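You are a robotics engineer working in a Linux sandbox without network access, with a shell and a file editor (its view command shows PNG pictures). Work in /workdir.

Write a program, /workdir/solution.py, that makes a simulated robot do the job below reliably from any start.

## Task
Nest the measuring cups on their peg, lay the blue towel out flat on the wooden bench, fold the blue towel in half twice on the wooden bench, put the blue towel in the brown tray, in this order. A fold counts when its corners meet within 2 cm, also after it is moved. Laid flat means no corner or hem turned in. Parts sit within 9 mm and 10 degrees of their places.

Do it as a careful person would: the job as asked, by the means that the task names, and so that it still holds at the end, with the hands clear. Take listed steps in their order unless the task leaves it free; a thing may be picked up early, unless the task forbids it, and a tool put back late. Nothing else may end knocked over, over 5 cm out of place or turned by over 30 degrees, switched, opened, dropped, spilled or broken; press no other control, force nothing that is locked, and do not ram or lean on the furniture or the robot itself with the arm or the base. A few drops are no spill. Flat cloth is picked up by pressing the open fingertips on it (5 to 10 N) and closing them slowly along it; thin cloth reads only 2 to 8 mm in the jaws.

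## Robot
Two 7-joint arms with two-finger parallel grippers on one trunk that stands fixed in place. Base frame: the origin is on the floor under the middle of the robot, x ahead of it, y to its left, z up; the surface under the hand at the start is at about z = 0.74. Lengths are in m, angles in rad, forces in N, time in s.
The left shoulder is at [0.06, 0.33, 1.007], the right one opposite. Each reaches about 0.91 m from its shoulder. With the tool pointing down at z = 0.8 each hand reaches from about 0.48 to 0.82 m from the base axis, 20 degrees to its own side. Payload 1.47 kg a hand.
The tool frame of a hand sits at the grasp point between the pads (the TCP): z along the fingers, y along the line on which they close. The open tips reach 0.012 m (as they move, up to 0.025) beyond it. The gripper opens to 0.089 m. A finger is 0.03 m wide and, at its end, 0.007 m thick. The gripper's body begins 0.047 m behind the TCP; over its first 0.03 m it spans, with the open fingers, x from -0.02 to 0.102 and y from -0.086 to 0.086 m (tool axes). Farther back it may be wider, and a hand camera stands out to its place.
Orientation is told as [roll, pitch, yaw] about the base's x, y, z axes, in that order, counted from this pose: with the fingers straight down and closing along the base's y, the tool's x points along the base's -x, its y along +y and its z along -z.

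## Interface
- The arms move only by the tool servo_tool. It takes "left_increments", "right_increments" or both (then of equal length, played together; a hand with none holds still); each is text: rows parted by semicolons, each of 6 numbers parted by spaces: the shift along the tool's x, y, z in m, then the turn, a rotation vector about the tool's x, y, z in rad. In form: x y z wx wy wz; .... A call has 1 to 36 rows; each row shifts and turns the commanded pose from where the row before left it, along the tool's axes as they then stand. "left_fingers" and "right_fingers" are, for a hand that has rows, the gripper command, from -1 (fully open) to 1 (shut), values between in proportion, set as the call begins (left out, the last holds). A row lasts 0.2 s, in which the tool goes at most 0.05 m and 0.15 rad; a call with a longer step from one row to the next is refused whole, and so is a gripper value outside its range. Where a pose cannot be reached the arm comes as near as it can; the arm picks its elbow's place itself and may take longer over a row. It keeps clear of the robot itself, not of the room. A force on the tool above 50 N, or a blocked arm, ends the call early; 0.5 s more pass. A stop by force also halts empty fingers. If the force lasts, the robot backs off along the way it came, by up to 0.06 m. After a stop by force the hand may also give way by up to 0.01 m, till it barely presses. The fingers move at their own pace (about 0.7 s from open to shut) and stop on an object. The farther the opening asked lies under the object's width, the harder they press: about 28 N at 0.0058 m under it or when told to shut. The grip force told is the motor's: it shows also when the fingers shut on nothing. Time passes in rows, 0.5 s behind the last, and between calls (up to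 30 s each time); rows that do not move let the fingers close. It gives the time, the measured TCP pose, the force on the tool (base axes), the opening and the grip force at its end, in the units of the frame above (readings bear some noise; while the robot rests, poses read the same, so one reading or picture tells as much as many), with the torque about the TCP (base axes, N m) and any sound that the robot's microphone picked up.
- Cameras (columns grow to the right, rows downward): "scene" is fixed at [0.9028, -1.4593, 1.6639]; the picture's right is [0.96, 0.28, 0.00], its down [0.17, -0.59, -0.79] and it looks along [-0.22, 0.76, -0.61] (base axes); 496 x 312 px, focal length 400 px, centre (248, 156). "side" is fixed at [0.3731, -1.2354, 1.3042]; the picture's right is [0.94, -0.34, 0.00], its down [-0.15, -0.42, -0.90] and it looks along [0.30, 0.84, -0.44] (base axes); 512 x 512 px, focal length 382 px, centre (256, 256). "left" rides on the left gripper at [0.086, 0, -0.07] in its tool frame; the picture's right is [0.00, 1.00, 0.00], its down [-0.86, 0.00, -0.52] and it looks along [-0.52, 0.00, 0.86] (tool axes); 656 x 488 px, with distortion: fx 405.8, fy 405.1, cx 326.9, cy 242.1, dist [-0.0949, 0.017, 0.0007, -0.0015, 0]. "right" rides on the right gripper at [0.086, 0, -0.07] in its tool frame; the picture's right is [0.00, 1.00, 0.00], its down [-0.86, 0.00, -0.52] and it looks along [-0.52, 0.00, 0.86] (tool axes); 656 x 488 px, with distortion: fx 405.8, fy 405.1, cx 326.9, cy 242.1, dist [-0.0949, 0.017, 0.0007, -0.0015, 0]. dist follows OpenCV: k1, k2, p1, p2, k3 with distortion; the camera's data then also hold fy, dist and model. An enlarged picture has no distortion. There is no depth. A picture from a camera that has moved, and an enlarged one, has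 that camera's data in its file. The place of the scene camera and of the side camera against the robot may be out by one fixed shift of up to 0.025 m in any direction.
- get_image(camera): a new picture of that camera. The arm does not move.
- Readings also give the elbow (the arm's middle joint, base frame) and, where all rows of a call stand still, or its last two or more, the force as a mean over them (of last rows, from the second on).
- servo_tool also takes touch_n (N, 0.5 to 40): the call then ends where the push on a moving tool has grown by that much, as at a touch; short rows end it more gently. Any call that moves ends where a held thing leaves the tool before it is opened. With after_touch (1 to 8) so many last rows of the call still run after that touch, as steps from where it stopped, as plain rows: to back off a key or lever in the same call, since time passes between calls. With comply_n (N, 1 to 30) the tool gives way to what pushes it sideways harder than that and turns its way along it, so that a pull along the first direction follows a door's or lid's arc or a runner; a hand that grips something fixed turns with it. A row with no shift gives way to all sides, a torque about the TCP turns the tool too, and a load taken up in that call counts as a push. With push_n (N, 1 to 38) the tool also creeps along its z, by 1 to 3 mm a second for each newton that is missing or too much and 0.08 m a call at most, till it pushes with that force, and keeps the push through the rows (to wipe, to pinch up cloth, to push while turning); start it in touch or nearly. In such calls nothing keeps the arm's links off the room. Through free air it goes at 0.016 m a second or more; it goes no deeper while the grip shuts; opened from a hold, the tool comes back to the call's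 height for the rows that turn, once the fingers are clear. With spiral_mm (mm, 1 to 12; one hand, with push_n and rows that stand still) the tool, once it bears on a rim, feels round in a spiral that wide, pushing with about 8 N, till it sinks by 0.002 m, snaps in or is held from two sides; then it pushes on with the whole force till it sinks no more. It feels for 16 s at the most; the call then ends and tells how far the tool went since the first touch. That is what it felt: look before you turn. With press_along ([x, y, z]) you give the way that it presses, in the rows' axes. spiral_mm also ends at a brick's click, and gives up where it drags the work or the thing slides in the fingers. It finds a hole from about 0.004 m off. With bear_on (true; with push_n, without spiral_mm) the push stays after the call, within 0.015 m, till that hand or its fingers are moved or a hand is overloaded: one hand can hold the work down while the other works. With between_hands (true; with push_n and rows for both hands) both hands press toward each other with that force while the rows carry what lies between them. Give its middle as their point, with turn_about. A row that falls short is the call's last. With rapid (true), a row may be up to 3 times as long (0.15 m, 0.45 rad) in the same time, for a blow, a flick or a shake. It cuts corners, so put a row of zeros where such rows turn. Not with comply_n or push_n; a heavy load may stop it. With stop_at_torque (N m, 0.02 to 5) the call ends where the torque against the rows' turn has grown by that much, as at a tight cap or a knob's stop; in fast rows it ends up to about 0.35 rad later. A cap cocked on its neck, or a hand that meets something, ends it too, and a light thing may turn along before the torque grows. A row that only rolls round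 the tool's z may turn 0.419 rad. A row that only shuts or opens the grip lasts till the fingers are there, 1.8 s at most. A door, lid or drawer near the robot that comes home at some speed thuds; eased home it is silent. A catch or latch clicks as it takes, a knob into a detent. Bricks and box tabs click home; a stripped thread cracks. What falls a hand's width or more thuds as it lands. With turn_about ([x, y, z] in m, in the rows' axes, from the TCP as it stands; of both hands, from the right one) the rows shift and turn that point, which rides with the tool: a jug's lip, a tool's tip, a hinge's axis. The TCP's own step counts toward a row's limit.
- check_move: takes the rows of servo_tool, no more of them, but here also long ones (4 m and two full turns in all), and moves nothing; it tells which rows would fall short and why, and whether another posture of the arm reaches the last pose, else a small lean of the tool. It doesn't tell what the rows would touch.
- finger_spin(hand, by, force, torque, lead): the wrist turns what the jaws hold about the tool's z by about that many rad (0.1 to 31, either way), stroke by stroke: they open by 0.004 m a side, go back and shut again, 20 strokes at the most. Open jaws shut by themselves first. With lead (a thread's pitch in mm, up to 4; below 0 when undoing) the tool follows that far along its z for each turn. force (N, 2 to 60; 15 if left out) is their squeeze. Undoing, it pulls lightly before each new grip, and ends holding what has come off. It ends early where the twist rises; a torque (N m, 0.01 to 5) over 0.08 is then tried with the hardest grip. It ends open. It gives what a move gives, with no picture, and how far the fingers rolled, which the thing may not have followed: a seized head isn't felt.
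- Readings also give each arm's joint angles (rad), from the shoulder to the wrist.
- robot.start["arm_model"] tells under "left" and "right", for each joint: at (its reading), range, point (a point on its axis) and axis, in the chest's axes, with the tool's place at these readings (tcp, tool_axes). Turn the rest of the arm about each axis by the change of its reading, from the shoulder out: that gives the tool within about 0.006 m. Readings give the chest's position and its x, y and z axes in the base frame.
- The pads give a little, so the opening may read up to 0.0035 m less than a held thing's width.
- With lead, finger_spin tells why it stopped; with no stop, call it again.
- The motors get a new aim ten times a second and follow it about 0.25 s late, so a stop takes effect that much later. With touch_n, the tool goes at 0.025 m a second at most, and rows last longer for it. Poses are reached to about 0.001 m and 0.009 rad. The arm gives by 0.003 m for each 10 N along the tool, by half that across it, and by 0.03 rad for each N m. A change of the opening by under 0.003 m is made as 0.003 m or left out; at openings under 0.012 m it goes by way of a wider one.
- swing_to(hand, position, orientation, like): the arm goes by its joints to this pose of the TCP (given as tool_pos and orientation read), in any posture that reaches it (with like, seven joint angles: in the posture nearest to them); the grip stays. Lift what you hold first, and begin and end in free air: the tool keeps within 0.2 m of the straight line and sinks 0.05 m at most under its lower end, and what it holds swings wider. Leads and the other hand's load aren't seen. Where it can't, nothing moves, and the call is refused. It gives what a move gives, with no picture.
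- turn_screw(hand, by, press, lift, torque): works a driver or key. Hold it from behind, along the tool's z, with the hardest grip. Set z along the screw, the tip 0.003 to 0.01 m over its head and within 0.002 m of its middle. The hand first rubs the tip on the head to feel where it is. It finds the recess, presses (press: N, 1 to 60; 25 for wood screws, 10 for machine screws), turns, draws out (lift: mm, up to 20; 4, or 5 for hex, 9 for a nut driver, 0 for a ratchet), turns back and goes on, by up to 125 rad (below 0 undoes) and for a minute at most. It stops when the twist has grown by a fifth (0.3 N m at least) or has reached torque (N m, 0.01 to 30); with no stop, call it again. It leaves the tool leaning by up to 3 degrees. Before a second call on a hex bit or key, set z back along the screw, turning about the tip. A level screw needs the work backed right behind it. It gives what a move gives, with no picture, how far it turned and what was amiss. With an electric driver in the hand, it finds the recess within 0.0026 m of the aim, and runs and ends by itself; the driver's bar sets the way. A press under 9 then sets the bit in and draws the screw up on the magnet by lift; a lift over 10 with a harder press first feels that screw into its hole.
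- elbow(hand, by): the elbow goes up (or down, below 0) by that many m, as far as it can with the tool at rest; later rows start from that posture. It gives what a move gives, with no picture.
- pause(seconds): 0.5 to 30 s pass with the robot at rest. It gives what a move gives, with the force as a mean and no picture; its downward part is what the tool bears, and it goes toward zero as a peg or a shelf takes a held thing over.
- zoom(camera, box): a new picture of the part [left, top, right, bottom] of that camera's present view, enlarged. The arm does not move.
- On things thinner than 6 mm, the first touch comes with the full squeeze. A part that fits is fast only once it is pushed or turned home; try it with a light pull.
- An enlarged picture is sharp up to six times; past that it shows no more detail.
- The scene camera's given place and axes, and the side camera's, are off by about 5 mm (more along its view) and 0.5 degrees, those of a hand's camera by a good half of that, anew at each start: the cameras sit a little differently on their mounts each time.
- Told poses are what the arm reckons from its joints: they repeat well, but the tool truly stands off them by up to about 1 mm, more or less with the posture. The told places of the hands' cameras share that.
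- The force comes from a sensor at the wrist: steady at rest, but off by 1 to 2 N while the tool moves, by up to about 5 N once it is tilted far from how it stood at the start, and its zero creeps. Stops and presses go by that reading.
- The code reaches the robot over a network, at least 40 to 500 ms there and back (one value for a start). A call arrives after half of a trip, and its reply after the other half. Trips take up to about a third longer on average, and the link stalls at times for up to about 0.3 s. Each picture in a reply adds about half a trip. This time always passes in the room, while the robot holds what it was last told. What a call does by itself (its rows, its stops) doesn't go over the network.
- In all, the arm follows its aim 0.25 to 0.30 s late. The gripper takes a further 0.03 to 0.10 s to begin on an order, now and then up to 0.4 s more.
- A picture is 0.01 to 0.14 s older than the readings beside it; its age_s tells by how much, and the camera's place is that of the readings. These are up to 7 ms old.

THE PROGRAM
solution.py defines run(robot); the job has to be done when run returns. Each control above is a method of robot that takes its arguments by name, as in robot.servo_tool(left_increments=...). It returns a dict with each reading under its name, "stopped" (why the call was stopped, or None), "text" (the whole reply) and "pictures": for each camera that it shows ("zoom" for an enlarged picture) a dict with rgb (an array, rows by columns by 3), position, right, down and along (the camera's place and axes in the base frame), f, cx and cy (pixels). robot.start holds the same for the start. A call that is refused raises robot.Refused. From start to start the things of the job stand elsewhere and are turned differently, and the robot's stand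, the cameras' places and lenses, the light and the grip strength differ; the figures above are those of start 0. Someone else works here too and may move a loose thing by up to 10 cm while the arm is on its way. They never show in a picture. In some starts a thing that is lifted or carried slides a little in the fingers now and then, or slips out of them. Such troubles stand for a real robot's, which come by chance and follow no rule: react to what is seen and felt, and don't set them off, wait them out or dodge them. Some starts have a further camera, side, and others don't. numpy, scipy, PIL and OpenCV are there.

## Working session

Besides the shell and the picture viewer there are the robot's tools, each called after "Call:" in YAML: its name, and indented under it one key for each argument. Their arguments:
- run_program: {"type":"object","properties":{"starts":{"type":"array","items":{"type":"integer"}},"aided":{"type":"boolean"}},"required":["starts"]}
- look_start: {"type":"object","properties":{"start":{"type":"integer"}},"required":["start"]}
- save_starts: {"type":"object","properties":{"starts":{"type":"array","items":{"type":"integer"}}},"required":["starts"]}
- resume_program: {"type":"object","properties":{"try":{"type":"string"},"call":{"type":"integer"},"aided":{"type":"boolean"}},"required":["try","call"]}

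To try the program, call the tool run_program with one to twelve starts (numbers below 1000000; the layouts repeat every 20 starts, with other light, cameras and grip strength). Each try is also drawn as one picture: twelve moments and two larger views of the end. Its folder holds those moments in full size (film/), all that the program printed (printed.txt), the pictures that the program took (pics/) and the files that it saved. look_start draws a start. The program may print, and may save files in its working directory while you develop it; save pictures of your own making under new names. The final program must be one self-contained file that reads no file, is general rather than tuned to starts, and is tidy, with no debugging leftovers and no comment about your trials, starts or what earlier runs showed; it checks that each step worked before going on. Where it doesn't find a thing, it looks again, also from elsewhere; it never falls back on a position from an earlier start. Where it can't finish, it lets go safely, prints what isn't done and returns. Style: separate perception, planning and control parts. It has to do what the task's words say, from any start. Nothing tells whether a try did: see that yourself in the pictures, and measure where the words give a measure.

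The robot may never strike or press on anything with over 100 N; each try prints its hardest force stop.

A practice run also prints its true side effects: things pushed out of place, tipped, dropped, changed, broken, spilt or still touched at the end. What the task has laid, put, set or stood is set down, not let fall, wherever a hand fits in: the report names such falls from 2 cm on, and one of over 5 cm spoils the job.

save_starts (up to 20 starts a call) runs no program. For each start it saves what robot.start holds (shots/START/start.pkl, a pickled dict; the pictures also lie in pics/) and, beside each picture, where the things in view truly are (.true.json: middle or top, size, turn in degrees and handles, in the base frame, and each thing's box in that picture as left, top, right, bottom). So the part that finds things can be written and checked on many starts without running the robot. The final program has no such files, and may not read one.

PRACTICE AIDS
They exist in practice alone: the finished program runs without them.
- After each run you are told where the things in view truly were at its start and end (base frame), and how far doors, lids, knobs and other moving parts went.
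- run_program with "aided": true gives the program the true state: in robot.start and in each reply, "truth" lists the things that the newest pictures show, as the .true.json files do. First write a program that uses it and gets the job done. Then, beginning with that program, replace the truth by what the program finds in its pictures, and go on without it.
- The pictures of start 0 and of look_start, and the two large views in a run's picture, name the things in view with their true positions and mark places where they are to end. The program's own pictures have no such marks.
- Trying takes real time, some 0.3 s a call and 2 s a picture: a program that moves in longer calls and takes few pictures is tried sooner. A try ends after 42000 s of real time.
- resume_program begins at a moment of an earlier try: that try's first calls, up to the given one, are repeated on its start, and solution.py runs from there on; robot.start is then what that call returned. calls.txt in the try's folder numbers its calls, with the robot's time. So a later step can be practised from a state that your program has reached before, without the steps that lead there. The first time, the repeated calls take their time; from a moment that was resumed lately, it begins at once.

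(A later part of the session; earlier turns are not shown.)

```bash
cd /workdir && wc -l src/*.py && cat src/90_run.py && cat dev/fake.py && cat mkt.sh mk.sh
```

```text
   131 src/00_head.py
   248 src/20_vision.py
   242 src/30_cups.py
   104 src/35_bench.py
   204 src/37_towel.py
   138 src/40_plan.py
   173 src/42_plan_cups.py
   317 src/44_plan_towel.py
   173 src/50_control.py
   244 src/60_cupjob.py
   406 src/70_toweljob.py
    70 src/90_run.py
  2450 total


# ----------------------------------------------------------------------------
# The job
# ----------------------------------------------------------------------------
def survey(arms, eyes):
    """Each hand looks over its half of the bench from three sides, which also calibrates its camera."""
    shots = {hand: [eyes.shoot(hand)] for hand in HANDS}
    for around, lean in ((-1.6, 0.0), (0.0, 0.37), (1.6, 0.0)):
        arms.travel({hand: plan_view(arms.model[hand], np.array([0.53, 0.32 * SIDE[hand], BENCH_Z + 0.03]), 0.5,
                                     around * SIDE[hand], lean) for hand in HANDS})
        for hand in HANDS:
            shots[hand].append(eyes.shoot(hand))
    return {hand: eyes.calibrate(hand, shots[hand])[1:] for hand in HANDS}


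class Job:
    """The whole job, each step only after the one before has worked."""

    STEPS = ("nest the measuring cups", "lay the towel flat", "fold the towel in half", "fold it in half again",
             "put the towel in the tray")
    BOARD_SEARCH = [(0.45, 0.3), (0.65, 0.3), (0.45, 0.5)]

    def __init__(self, robot):
        self.arms = Arms(robot)
        self.eyes = Eyes(self.arms)
        self.cups, self.towel = None, None

    def run(self):
        views = survey(self.arms, self.eyes)
        self.cups = CupJob(self.arms, self.eyes, views["left"])
        edge, tray = find_bench_edge(views["left"] + views["right"]), find_tray(views["right"])
        self.arms.reach({"right": rest_pose("right")})
        if SKIP_CUPS(self): self.cups.run = lambda: True  # DBG
        if not self.cups.run():
            return
        log('CUPS True')  # DBG
        board = self.cups.board or self.eyes.seek("left", find_board, self.BOARD_SEARCH)
        tray = self.eyes.seek("right", find_tray, ([tray.middle] if tray else []) + TowelJob.TRAY_SEARCH)
        if board and tray:
            log('TRAY', tray.middle, round(tray.angle, 3), tray_truth(self.arms.robot))  # DBG
            scene = Scene(edge, tray, board, [cup for cup in self.cups.cups.values() if cup])
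            log('SCENE edge %.3f lane %.3f' % (edge, scene.lane), scene.bed.middle, scene.bed.angle)  # DBG
            self.towel = TowelJob(ClothHands(self.arms, self.eyes, scene))
            self.towel.run()

    def withdraw(self):
        """Sets down what is still held and takes the hands clear."""
        if self.cups and self.cups.hold:
            self.cups.set_down(self.cups.held)
        if self.towel:
            self.towel.hands.set_down()
        self.arms.lift(HANDS)
        self.arms.reach({hand: rest_pose(hand) for hand in HANDS})

    def undone(self):
        nested = self.cups is not None and len(self.cups.nested) == len(INNER_CUPS)
        return self.STEPS[nested + (self.towel.done if self.towel else 0):]


def run(robot):
    robot = Spy(robot)  # DBG
    job = Job(robot)
    for part in (job.run, job.withdraw):
        try:
            part()
        except robot.Refused as refusal:
            print("The robot refused a move:", refusal)
    print("Not done: " + ", ".join(job.undone()) + "." if job.undone() else "The job is done.")
    log('END', job.undone(), 't=%.0f' % robot.t)  # DBG
"""A kinematic stand-in for the robot, to catch plain coding errors before a try."""
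import pickle, sys, os
os.makedirs('/workdir/tmp/fake_start1', exist_ok=True); os.chdir('/workdir/tmp/fake_start1'); open('log.txt','w').close()
exec(open('/workdir/solution.py').read()); exec(open('/workdir/dev/offline.py').read())
class Fake:
    class Refused(Exception): pass
    def __init__(s, run):
        s.start = pickle.load(open('/workdir/shots/1/start.pkl','rb')); s.st = dict(s.start); s.st.pop('pictures')
        s.M = {h: Kinematics(s.start, h) for h in HANDS}
        s.pics = {h: [load_pic(f) for f in sorted(glob.glob(f'/workdir/runs/{run}/pics/*_{h}.png'))][1:5] for h in HANDS}
        s.top = {h: [load_pic('/workdir/runs/'+f) for f in sys.argv[2:]] for h in HANDS}; s.n = 0
    def pose(s,h): return Pose(s.st[h+'_tool_pos'], Rotation.from_euler('xyz', s.st[h+'_orientation']).as_matrix() @ FINGERS_DOWN)
    def put(s,h,p):
        s.st[h+'_tool_pos']=list(p.place); s.st[h+'_orientation']=list(Rotation.from_matrix(p.axes@FINGERS_DOWN).as_euler('xyz'))
        j=s.M[h].posture(p)
        if j is None: print('OUT OF REACH',h,p.place,p.axes[:,2])
        else: s.st[h+'_joint angles']=list(j)
    def servo_tool(s, **kw):
        for h in HANDS:
            if h+'_increments' in kw:
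                p=s.pose(h); rows=[np.array(r.split(),float) for r in kw[h+'_increments'].split(';')]
                for r in rows:
                    assert np.linalg.norm(r[:3])<=0.05*(3 if kw.get('rapid') else 1) and np.linalg.norm(r[3:])<=0.15*(3 if kw.get('rapid') else 1); p=p*Pose(r[:3],turn(r[3:]))
                s.put(h,p)
                if h+'_fingers' in kw: s.st[h+'_opening']=max(0.0035,(1-kw[h+'_fingers'])/2*FULL_OPENING)
        s.st['time']+=0.5+0.2*len(rows); return dict(s.st,stopped=None,text='')
    def pause(s,seconds): return dict(s.st,stopped=None,text='')
    def swing_to(s,hand,position,orientation,like): s.put(hand,Pose(position,Rotation.from_euler('xyz',orientation).as_matrix()@FINGERS_DOWN)); return s.pause(0)
    def get_image(s,camera):
        if camera not in HANDS: return {'pictures':{'scene':load_pic(sorted(glob.glob('/workdir/runs/035_start6/pics/*_scene.png'))[4])}}
        if s.pics[camera]: return {'pictures':{camera:s.pics[camera].pop(0)}}
        if s.st[camera+'_tool_pos'][2]>1.05: s.n+=1
        return {'pictures':{camera:s.top[camera][(s.n-1)//1%len(s.top[camera])]}}
if sys.argv[1]!="x": run(Fake(sys.argv[1]))
#!/bin/bash
cd /workdir; ./mk.sh src/00* src/20* src/3* src/4* src/50* src/60* src/7* src/90* dev/dbg.py dev/towelviz.py dev/towel_dbg.py "$@"
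#!/bin/bash
cd /workdir; cat "$@" > solution.py; python3 -m py_compile solution.py && date
python3 /workdir/dev/dups.py
```

```bash
cd /workdir && cat src/70_toweljob.py
```

```text
# ----------------------------------------------------------------------------
# Control: handling cloth
# ----------------------------------------------------------------------------
class ClothHands:
    """Looks at the towel, pinches it and carries it; held tells which hand has which pinch."""

    def __init__(self, arms, eyes, scene):
        self.arms, self.eyes, self.scene, self.models = arms, eyes, scene, arms.model
        self.held = {}

    def tips(self, hand):
        return self.arms.pose(hand).apply(SHUT_TIPS)

    def span(self):
        return float(np.linalg.norm(self.tips("left") - self.tips("right")))

    def view(self, target):
        """A view from over a point of the bench."""
        self.arms.lift(HANDS)
        self.arms.reach({"right": overhead(self.models["right"], target), "left": rest_pose("left")},
                        {hand: FULL_OPENING for hand in HANDS})
        view = self.eyes.look("right")
        view.hide(self.scene.parts)
        return view

    def look(self, target):
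        """A map of the towel about a point, from a second place too if a part is out of sight."""
        views = [self.view(target)]
        towel = TowelMap(views, self.scene)
        if towel.found and len(towel.hidden()) > 60:
            towel = TowelMap(views + [self.view((towel.hidden().mean(0) + towel.middle) / 2)], self.scene)
        record(self, towel)  # DBG
        return towel

    def has(self, hand):
        return hand in self.held and self.arms.opening(hand) > 0.0007

    def holds(self):
        return all(self.has(hand) for hand in self.held)

    def is_clean(self, hand):
        """Whether the jaws hold a plain ridge; a thinner or a bunched one may slip out."""
        return 0.0018 < self.arms.opening(hand) < 0.008

    def hover(self, pinches):
        """Brings the open fingertips low over the cloth; False if the hands do not get there."""
        goals = {hand: rest_pose(hand) for hand in ("right", "left")}
        goals.update({pinch.hand: pinch.pose.moved(0.11 * UP) for pinch in pinches})
        return self.arms.reach(goals, {pinch.hand: pinch.opening for pinch in pinches})

    def set_on(self, pinches, push):
        """Presses the open fingertips on the cloth."""
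        self.arms.follow({pinch.hand: [pinch.pose.moved(0.04 * UP)] for pinch in pinches}, speed=0.12,
                         openings={pinch.hand: pinch.opening for pinch in pinches})
        self.arms.follow({pinch.hand: [pinch.pose.moved(0.007 * UP)] for pinch in pinches}, speed=0.06)
        self.arms.grip({pinch.hand: pinch.opening for pinch in pinches}, rows=4, push_n=push)
        self.held.update({pinch.hand: pinch for pinch in pinches})

    def gather(self, pinches):
        """Presses the open fingertips on the cloth and shuts them slowly along it."""
        self.set_on(pinches, 8)
        for opening in (0.037, 0.028, 0.019, 0.012):
            self.arms.grip({pinch.hand: opening for pinch in pinches}, push_n=8)
        self.arms.grip({pinch.hand: 0.0 for pinch in pinches}, rows=3, push_n=3)

    def pinch(self, pinches):
        """Pinches the cloth with one hand or two; True if every hand has some."""
        if not self.hover(pinches):
            log('  not reached')  # DBG
            return False
        self.gather(pinches)
        self.arms.shift({pinch.hand: 0.012 * UP for pinch in pinches}, speed=0.1)
        log('  PINCH', {pinch.hand: self.arms.opening(pinch.hand) for pinch in pinches}, [self.arms.state[pinch.hand + '_gripper_force'] for pinch in pinches])  # DBG
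        return self.holds()

    def lower(self, height, shift=(0.0, 0.0), **options):
        """Brings the hands that hold down to this height over the bench."""
        return self.arms.shift({hand: at_height(shift, min(BENCH_Z + height - self.tips(hand)[2], 0.0)) for hand in self.held}, **options)

    def let_go(self, opening=0.035):
        """Opens the hands that hold and lifts them; what they hold up is set down first."""
        if self.held:
            if max(self.tips(hand)[2] for hand in self.held) > BENCH_Z + 0.06:
                self.lower(0.11)
                self.lower(0.02, touch_n=4)
            self.arms.grip({hand: opening for hand in self.held})
            self.arms.lift(self.held)
        self.held = {}

    def set_down(self):
        """Lets go over the bench, so that nothing can slide into the gap."""
        short = max([self.scene.edge - self.tips(hand)[0] for hand in self.held], default=0.0)
        if short > 0:
            self.arms.shift({hand: np.array([short + 0.08, 0.0, 0.01]) for hand in self.held}, speed=0.1)
        self.let_go()

    def run_through(self, stations, **options):
        """Carries the cloth through these poses, on past a stop where it slips from a hand; True if they get there."""
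        def distance(station):
            return max(self.arms.pose(hand).distance_to(pose) for hand, pose in station.items())

        for _ in range(3):
            self.arms.follow({hand: [station[hand] for station in stations] for hand in stations[0]}, **options)
            if "left the tool" not in (self.arms.state["stopped"] or ""):
                break
            stations = stations[stations.index(min(stations, key=distance)) + 1:] or stations[-1:]
        return distance(stations[-1]) < 0.04

    def stretch(self, longest):
        """Draws the towel taut between the hands; gives the span."""
        apart = unit(self.tips("left") - self.tips("right"))
        self.arms.shift({hand: SIDE[hand] * apart * (longest - self.span()) / 2 for hand in HANDS}, speed=0.025, touch_n=3)
        log('  SPAN', round(self.span(), 3), 'of', round(longest, 3), self.arms.force('left'), self.arms.force('right'))  # DBG
        self.arms.robot.towel()  # DBG
        return self.span()


# ----------------------------------------------------------------------------
# Control: laying the towel flat
# ----------------------------------------------------------------------------
class Spreading:
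    """Lifts the towel by two spots of an edge and lays it down the lane; each go shows more, the last a whole hem."""

    def __init__(self, hands):
        self.hands, self.arms, self.scene, self.models = hands, hands.arms, hands.scene, hands.models
        self.missed = []  # the spots at which pinches have got nothing since the towel was last laid
        self.hems = []  # the hems that are still to be smoothed: True for the far one
        self.retries = 0  # how often it has been taken up again though it lay spread

    def is_done(self, towel):
        slack = np.clip(0.002 * (self.retries - 3), 0.0, 0.01)
        return not self.hems and towel.quad.is_flat(slack) and self.scene.tray.gap(towel.outline).min() > 0

    def step(self, towel):
        """One go at the towel."""
        if self.hems and (towel.quad.has_far_hem() if self.hems[0] else towel.quad.is_flat(0.01)):
            return self.smooth(towel.quad, self.hems.pop(0))
        wish = ("far", "near", "edge")[self.retries % 3] if towel.is_spread else "near"
        self.hems, self.retries = [], self.retries + towel.is_spread
        t = time.time()  # DBG
        plan = len(self.missed) < 6 and plan_spread(self.models, self.scene, towel, self.missed, wish)
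        tell_plan(self, towel, plan, time.time() - t)  # DBG
        if plan:
            self.spread(*plan, towel.is_spread)
        else:
            self.trail(towel)
        self.hands.set_down()

    def take(self, pinches):
        """Pinches the cloth and notes where that fails."""
        taken = self.hands.pinch(pinches)
        self.missed = [] if taken else self.missed + [pinch.hold.spot for pinch in pinches if not self.hands.has(pinch.hand)]
        return taken

    def trail(self, towel):
        """Hangs the towel from one hand and draws it out in the lane."""
        holds = [ClothHold(point + (FLAP + PINCH / 2) * way, normal(way), way) for point, way in towel.tips]
        holds += [ClothHold(towel.middle, normal(way), way) for way in np.eye(2)]
        holds.sort(key=lambda hold: sum(np.linalg.norm(hold.spot - spot) < 0.025 for spot in self.missed))
        pinch = next((pinch for hold in holds for hand in (HANDS if hold.spot[1] > -0.05 else HANDS[::-1])
                      for pinch in pinches(self.models[hand], hand, self.scene, hold)), None)
        log('ACTION trail', pinch and truth_of(self.hands, pinch.hold.spot))  # DBG
        if pinch and self.take([pinch]):
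            way = [{pinch.hand: holding_pose(self.models[pinch.hand], *point, (0.0, -SIDE[pinch.hand]))}
                   for point in plan_trail(self.scene)]
            self.arms.shift({pinch.hand: 0.2 * UP})
            self.arms.travel(way[0])
            self.arms.pause(1.0)
            self.hands.run_through(way[1:], speed=0.2)

    def spread(self, pair, lift, was_spread):
        """Hangs the towel from two pinches and lays it down.

        A hem is let go beyond the bench's edge, which later wipes it flat, if enough cloth lies on the bench to bear it.
        """
        hands, inset = self.hands, FLAP + PINCH / 2
        if not (self.take(pair) and hands.run_through(lift)):
            return
        span = hands.stretch(TOWEL_WIDTH - 2 * INSET * is_hem(pair)) - 0.002 if hands.holds() else hands.span()
        span = min(span, self.scene.lane_width - 0.07)
        bed = plan_bed(self.scene, pair, span)
        body, depth = trails_away(pair) * bed.axes[0], bed.size[0]
        if is_hem(pair) and hands.holds():
            way = plan_laying(self.models, pair, span, bed, bed.middle + 0.21 * body, self.scene.over_gap, -0.5 * body)
            far_half = Rectangle(self.scene.in_lane(0.36), 0.0, (0.28, LANE))
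            if hands.run_through(way, speed=0.2) and (was_spread and hands.holds()
                                                      or stripes_area(hands.eyes.overview(), far_half) > 0.004):
                self.hems = [True, False]
                hands.let_go()
        elif hands.run_through(plan_laying(self.models, pair, span, bed, bed.middle + (depth / 2 + 0.03) * body,
                                           bed.middle - (depth / 2 - inset) * body), speed=0.2):
            hands.lower(0.004, (FLAP + 0.006) * body, speed=0.06)
            self.arms.grip({hand: 0.0 for hand in HANDS}, rows=2, push_n=6)
            self.arms.shift({hand: at_height(-(FLAP + 0.012) * body, 0.0) for hand in HANDS}, speed=0.06, push_n=6)

    def smooth(self, quad, far):
        """Strokes both corners of a hem flat and draws them into place under the fingertips."""
        arms, shut = self.arms, {hand: 0.0 for hand in HANDS}
        moves = plan_smoothing(self.models, self.scene, quad, far)
        log('ACTION smooth', 'far' if far else 'near', [np.round(m[2][:2] * 1000) for m in moves.values()])  # DBG
        if arms.reach({hand: pose.moved(0.09 * UP - 0.035 * out) for hand, (pose, out, _) in moves.items()}, shut):
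            arms.follow({hand: [pose.moved(0.03 * UP - 0.035 * out), pose.moved(0.007 * UP - 0.035 * out), pose.moved(0.007 * UP)]
                         for hand, (pose, out, _) in moves.items()}, speed=0.1)
            arms.grip(shut, rows=5, push_n=5)
            arms.shift({hand: shift for hand, (_, _, shift) in moves.items()}, speed=0.05, push_n=5)
        self.arms.lift(HANDS)


# ----------------------------------------------------------------------------
# Control: folding the towel and putting it away
# ----------------------------------------------------------------------------
class Folding:
    """Folds the towel by lifting it along its middle and laying it down doubled; then draws it into the tray."""

    def __init__(self, hands):
        self.hands, self.arms, self.scene, self.models = hands, hands.arms, hands.scene, hands.models

    @staticmethod
    def pair(ends, insets, sides, openings):
        """Pinches at both ends of a line, the left hand's first."""
        line = unit(ends[1] - ends[0])
        return [Pinch(hand, ClothHold(end + SIDE[hand] * inset * line, SIDE[hand] * line, normal(line)), side, opening)
                for hand, end, inset, side, opening in zip(HANDS, ends, insets, sides, openings)]

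    def first(self, quad):
        """Folds the flat towel; like the next steps, it gives the place where the towel should then lie."""
        log('ACTION fold1')  # DBG
        pair = self.pair(quad.middles[[0, 2]], (INSET, INSET), (1, 1), (PINCH, PINCH))
        if self.hands.pinch(pair) and all(self.hands.is_clean(hand) for hand in HANDS):
            self.lay(pair, TOWEL_LENGTH / 2, 0.055)
        self.hands.set_down()
        return self.scene.in_lane(0.055 + TOWEL_LENGTH / 4)

    def second(self, quad):
        """Lifts the first fold at its middle, which raises both layers into a ridge that the other hand clasps."""
        hands, arms = self.hands, self.arms
        log('ACTION fold2')  # DBG
        closed, loose = pair = self.pair(quad.middles[[3, 1]], (INSET, 0.03), (-1, 1), (PINCH, 0.085))
        if hands.hover(pair):
            arms.follow({pinch.hand: [pinch.pose.moved(0.05 * UP)] for pinch in pair}, speed=0.12)
            measure(hands, pair, 'before')  # DBG
            if any(self.gather(closed) for _ in range(2)):
                arms.shift({closed.hand: at_height(0.018 * closed.hold.along, 0.08)}, speed=0.1)
                shot(hands, 'tent', ['right'])  # DBG
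                measure(hands, pair, 'tent')  # DBG
                if any(self.clasp(loose, height) for height in (0.007, 0.012, 0.017)) and hands.holds():
                    shot(hands, 'both', ['right'])  # DBG
                    measure(hands, pair, 'both')  # DBG
                    self.lay(pair, TOWEL_WIDTH / 2, 0.14)
        hands.set_down()
        return self.scene.in_lane(0.14 + TOWEL_WIDTH / 4)

    def gather(self, pinch):
        if pinch.hand in self.hands.held:
            self.arms.grip({pinch.hand: pinch.opening})
        self.hands.gather([pinch])
        log('  CLOSED', self.arms.opening(pinch.hand))  # DBG
        return self.hands.is_clean(pinch.hand)

    def clasp(self, pinch, height):
        """Shuts the fingers on a standing ridge, with their tips so high over the bench."""
        self.arms.move(pinch.hand, tips_pose(pinch.hold.spot, height, pinch.side * pinch.hold.along), pinch.opening, speed=0.1)
        self.hands.held[pinch.hand] = pinch
        for opening, rows in ((0.05, 1), (0.02, 1), (0.0, 2)):
            self.arms.grip({pinch.hand: opening}, rows=rows)
        log('  CLASP', self.arms.opening(pinch.hand))  # DBG
        return self.hands.is_clean(pinch.hand)

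    def lay(self, pair, length, tail):
        """Lifts the pinched towel and lays it down doubled, so long, with its ends so far from the bench's edge."""
        hands, way = self.hands, self.scene.bed.axes[0]
        drop, span = length - PINCH / 2, hands.span() - 0.003
        middle, across = (pair[0].hold.spot + pair[1].hold.spot) / 2, heading(pair[1].hold.along)
        stations = plan_doubling(self.models, self.scene, pair, span, drop, tail + drop)
        lift = [station(self.models, pair, middle, height, span, across) for height in (0.09, drop + 0.04)]
        halfway = station(self.models, pair, (middle + self.scene.over_gap) / 2, drop + 0.04, span, (across + np.pi / 2) / 2, -0.2 * way)
        if hands.run_through(lift, speed=0.12) and hands.holds() and hands.run_through([halfway, stations[0]], speed=0.12):
            self.arms.pause(1.0)
            peek(hands, 'hang')  # DBG
            if hands.holds() and hands.run_through(stations[1:], speed=0.1):
                peek(hands, 'laid')  # DBG
                self.arms.grip({hand: 0.04 for hand in HANDS})
                self.arms.shift({hand: at_height(0.035 * way, 0.01) for hand in HANDS}, speed=0.08)
                hands.let_go(0.04)

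    def put_away(self, quad):
        """Scoops up the middle of the last fold and draws the towel after it into the tray."""
        hands, arms, tray = self.hands, self.arms, self.scene.tray
        edge = unit(quad.corners[0] - quad.corners[3])
        way = -normal(edge)
        pinch = Pinch("right", ClothHold(quad.middles[3] - 0.0075 * way, edge, -way), 1, 0.045, -0.22 * way)
        log('ACTION carry', pinch.hold.spot, way)  # DBG
        if hands.hover([pinch]):
            hands.set_on([pinch], 5)
            for opening, rows in ((0.03, 1), (0.016, 1), (0.0, 3)):
                shift = at_height(-np.cos(pinch.lean) * way * (arms.opening("right") - opening) / 2, 0.0)
                arms.follow({"right": [arms.aim["right"].moved(shift)] * rows}, openings={"right": opening}, push_n=5)
            arms.shift({"right": 0.02 * UP}, speed=0.1)
            log('  SCOOP', arms.opening('right'))  # DBG
            shot(hands, 'scooped', ['right'])  # DBG
            if hands.is_clean("right"):
                hands.run_through([{"right": pinch.carried(self.models["right"], xy, height, angle + np.pi / 2, -0.3 * direction(angle))}
                                   for xy, height, angle in plan_drag(hands.tips("right")[:2], way, tray)], speed=0.08)
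                peek(hands, 'dragged')  # DBG
                arms.grip({"right": 0.03})
                arms.shift({"right": at_height(-0.012 * tray.axes[1], 0.015)}, speed=0.08)
        hands.let_go(0.03)
        return tray.middle


class TowelJob:
    """Takes the towel through its steps and looks at each result; where one has gone wrong it begins anew."""

    ATTEMPTS, GOES = 5, 30
    TRAY_SEARCH = [(0.45, -0.45), (0.65, -0.35), (0.35, -0.25), (0.5, -0.65)]

    def __init__(self, hands):
        self.hands, self.arms, self.scene = hands, hands.arms, hands.scene
        self.folding = Folding(hands)
        self.done = 0  # how many of the four steps stand
        self.shoved = 0.0  # how far the tray has been pushed to the left

    def run(self):
        for attempt in range(self.ATTEMPTS):
            self.clear_lane()
            log('ATTEMPT', attempt, 'lane %.3f width %.3f' % (self.scene.lane, self.scene.lane_width), self.scene.bed.middle, self.scene.bed.angle)  # DBG
            self.attempt(0.001 * attempt ** 2)
            if self.done in (0, 4):
                break
        if self.shoved:
            self.shove(-self.shoved)

    def attempt(self, slack):
        """Goes through the steps as far as they work; one that leaves the towel's shape as it was is tried again."""
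        steps = [self.folding.first, self.folding.second, self.put_away]
        towel, failures = self.lay_flat(), 0
        self.done = int(towel is not None)
        while towel and self.done < 4 and failures < 3:
            FOLDED[0] = self.done  # DBG
            towel = self.find(steps[self.done - 1](towel.quad))
            if towel: check(self, towel, self.stage(towel, slack))  # DBG
            stage = self.stage(towel, slack) if towel else 0
            if stage == self.done + 1:
                self.done += 1
            elif stage == self.done:
                failures += 1
            else:
                break

    def stage(self, towel, slack):
        """How many steps the towel's shape shows to be done, with so much slack in the measures."""
        quad = towel.quad
        if quad.is_quarter(slack + 0.004, turned=True) and self.scene.tray.gap(towel.outline).max() < 0:
            return 4
        return 3 if quad.is_quarter(slack) else 2 if quad.is_half(slack) else 1 if quad.is_flat(slack) else 0

    def lay_flat(self):
        """The map of the towel once it lies flat, or None."""
        spreading = Spreading(self.hands)
        FOLDED[0] = 0  # DBG
        for _ in range(self.GOES):
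            towel = self.find(self.scene.bed.middle)
            if towel and towel.is_spread: corner_errors(self.arms.robot, towel.quad)  # DBG
            if not towel or spreading.is_done(towel):
                return towel
            spreading.step(towel)
        return None

    def put_away(self, quad):
        return self.folding.put_away(quad) if self.find_tray() else quad.corners.mean(0)

    def find(self, target):
        """A map of the towel, which is sought about this point first; None if it is nowhere on the bench."""
        for place in [target, self.scene.bed.middle, self.scene.tray.middle, (0.7, self.scene.lane), (0.35, self.scene.lane)]:
            towel = self.hands.look(np.asarray(place))
            if towel.found:
                return towel
        return None

    def find_tray(self):
        tray = self.hands.eyes.seek("right", find_tray, [self.scene.tray.middle] + self.TRAY_SEARCH)
        if tray:
            log('TRAY', tray.middle, round(tray.angle, 3), tray_truth(self.arms.robot))  # DBG
            self.scene.note_tray(tray)
        return tray is not None

    def clear_lane(self):
        """Pushes the tray aside for the while if the lane is too narrow."""
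        for _ in range(2):
            if self.scene.lane_width < LANE - 0.012:
                before = self.scene.tray.middle[1]
                self.shove(self.scene.lane_width - LANE - 0.015)
                self.find_tray()
                self.shoved += self.scene.tray.middle[1] - before

    def shove(self, by):
        start, end = plan_shove(self.arms.model["right"], self.scene.tray, by)
        log('ACTION shove', by)  # DBG
        if self.arms.reach({"right": start.moved(0.1 * UP)}, {"right": FULL_OPENING}):
            self.arms.move("right", start.moved(0.035 * UP))
            if self.arms.move("right", start, touch_n=5):
                self.arms.move("right", end, touch_n=15)
                self.arms.move("right", self.arms.aim["right"].toward(start, 0.1))
        self.arms.lift(["right"])
```

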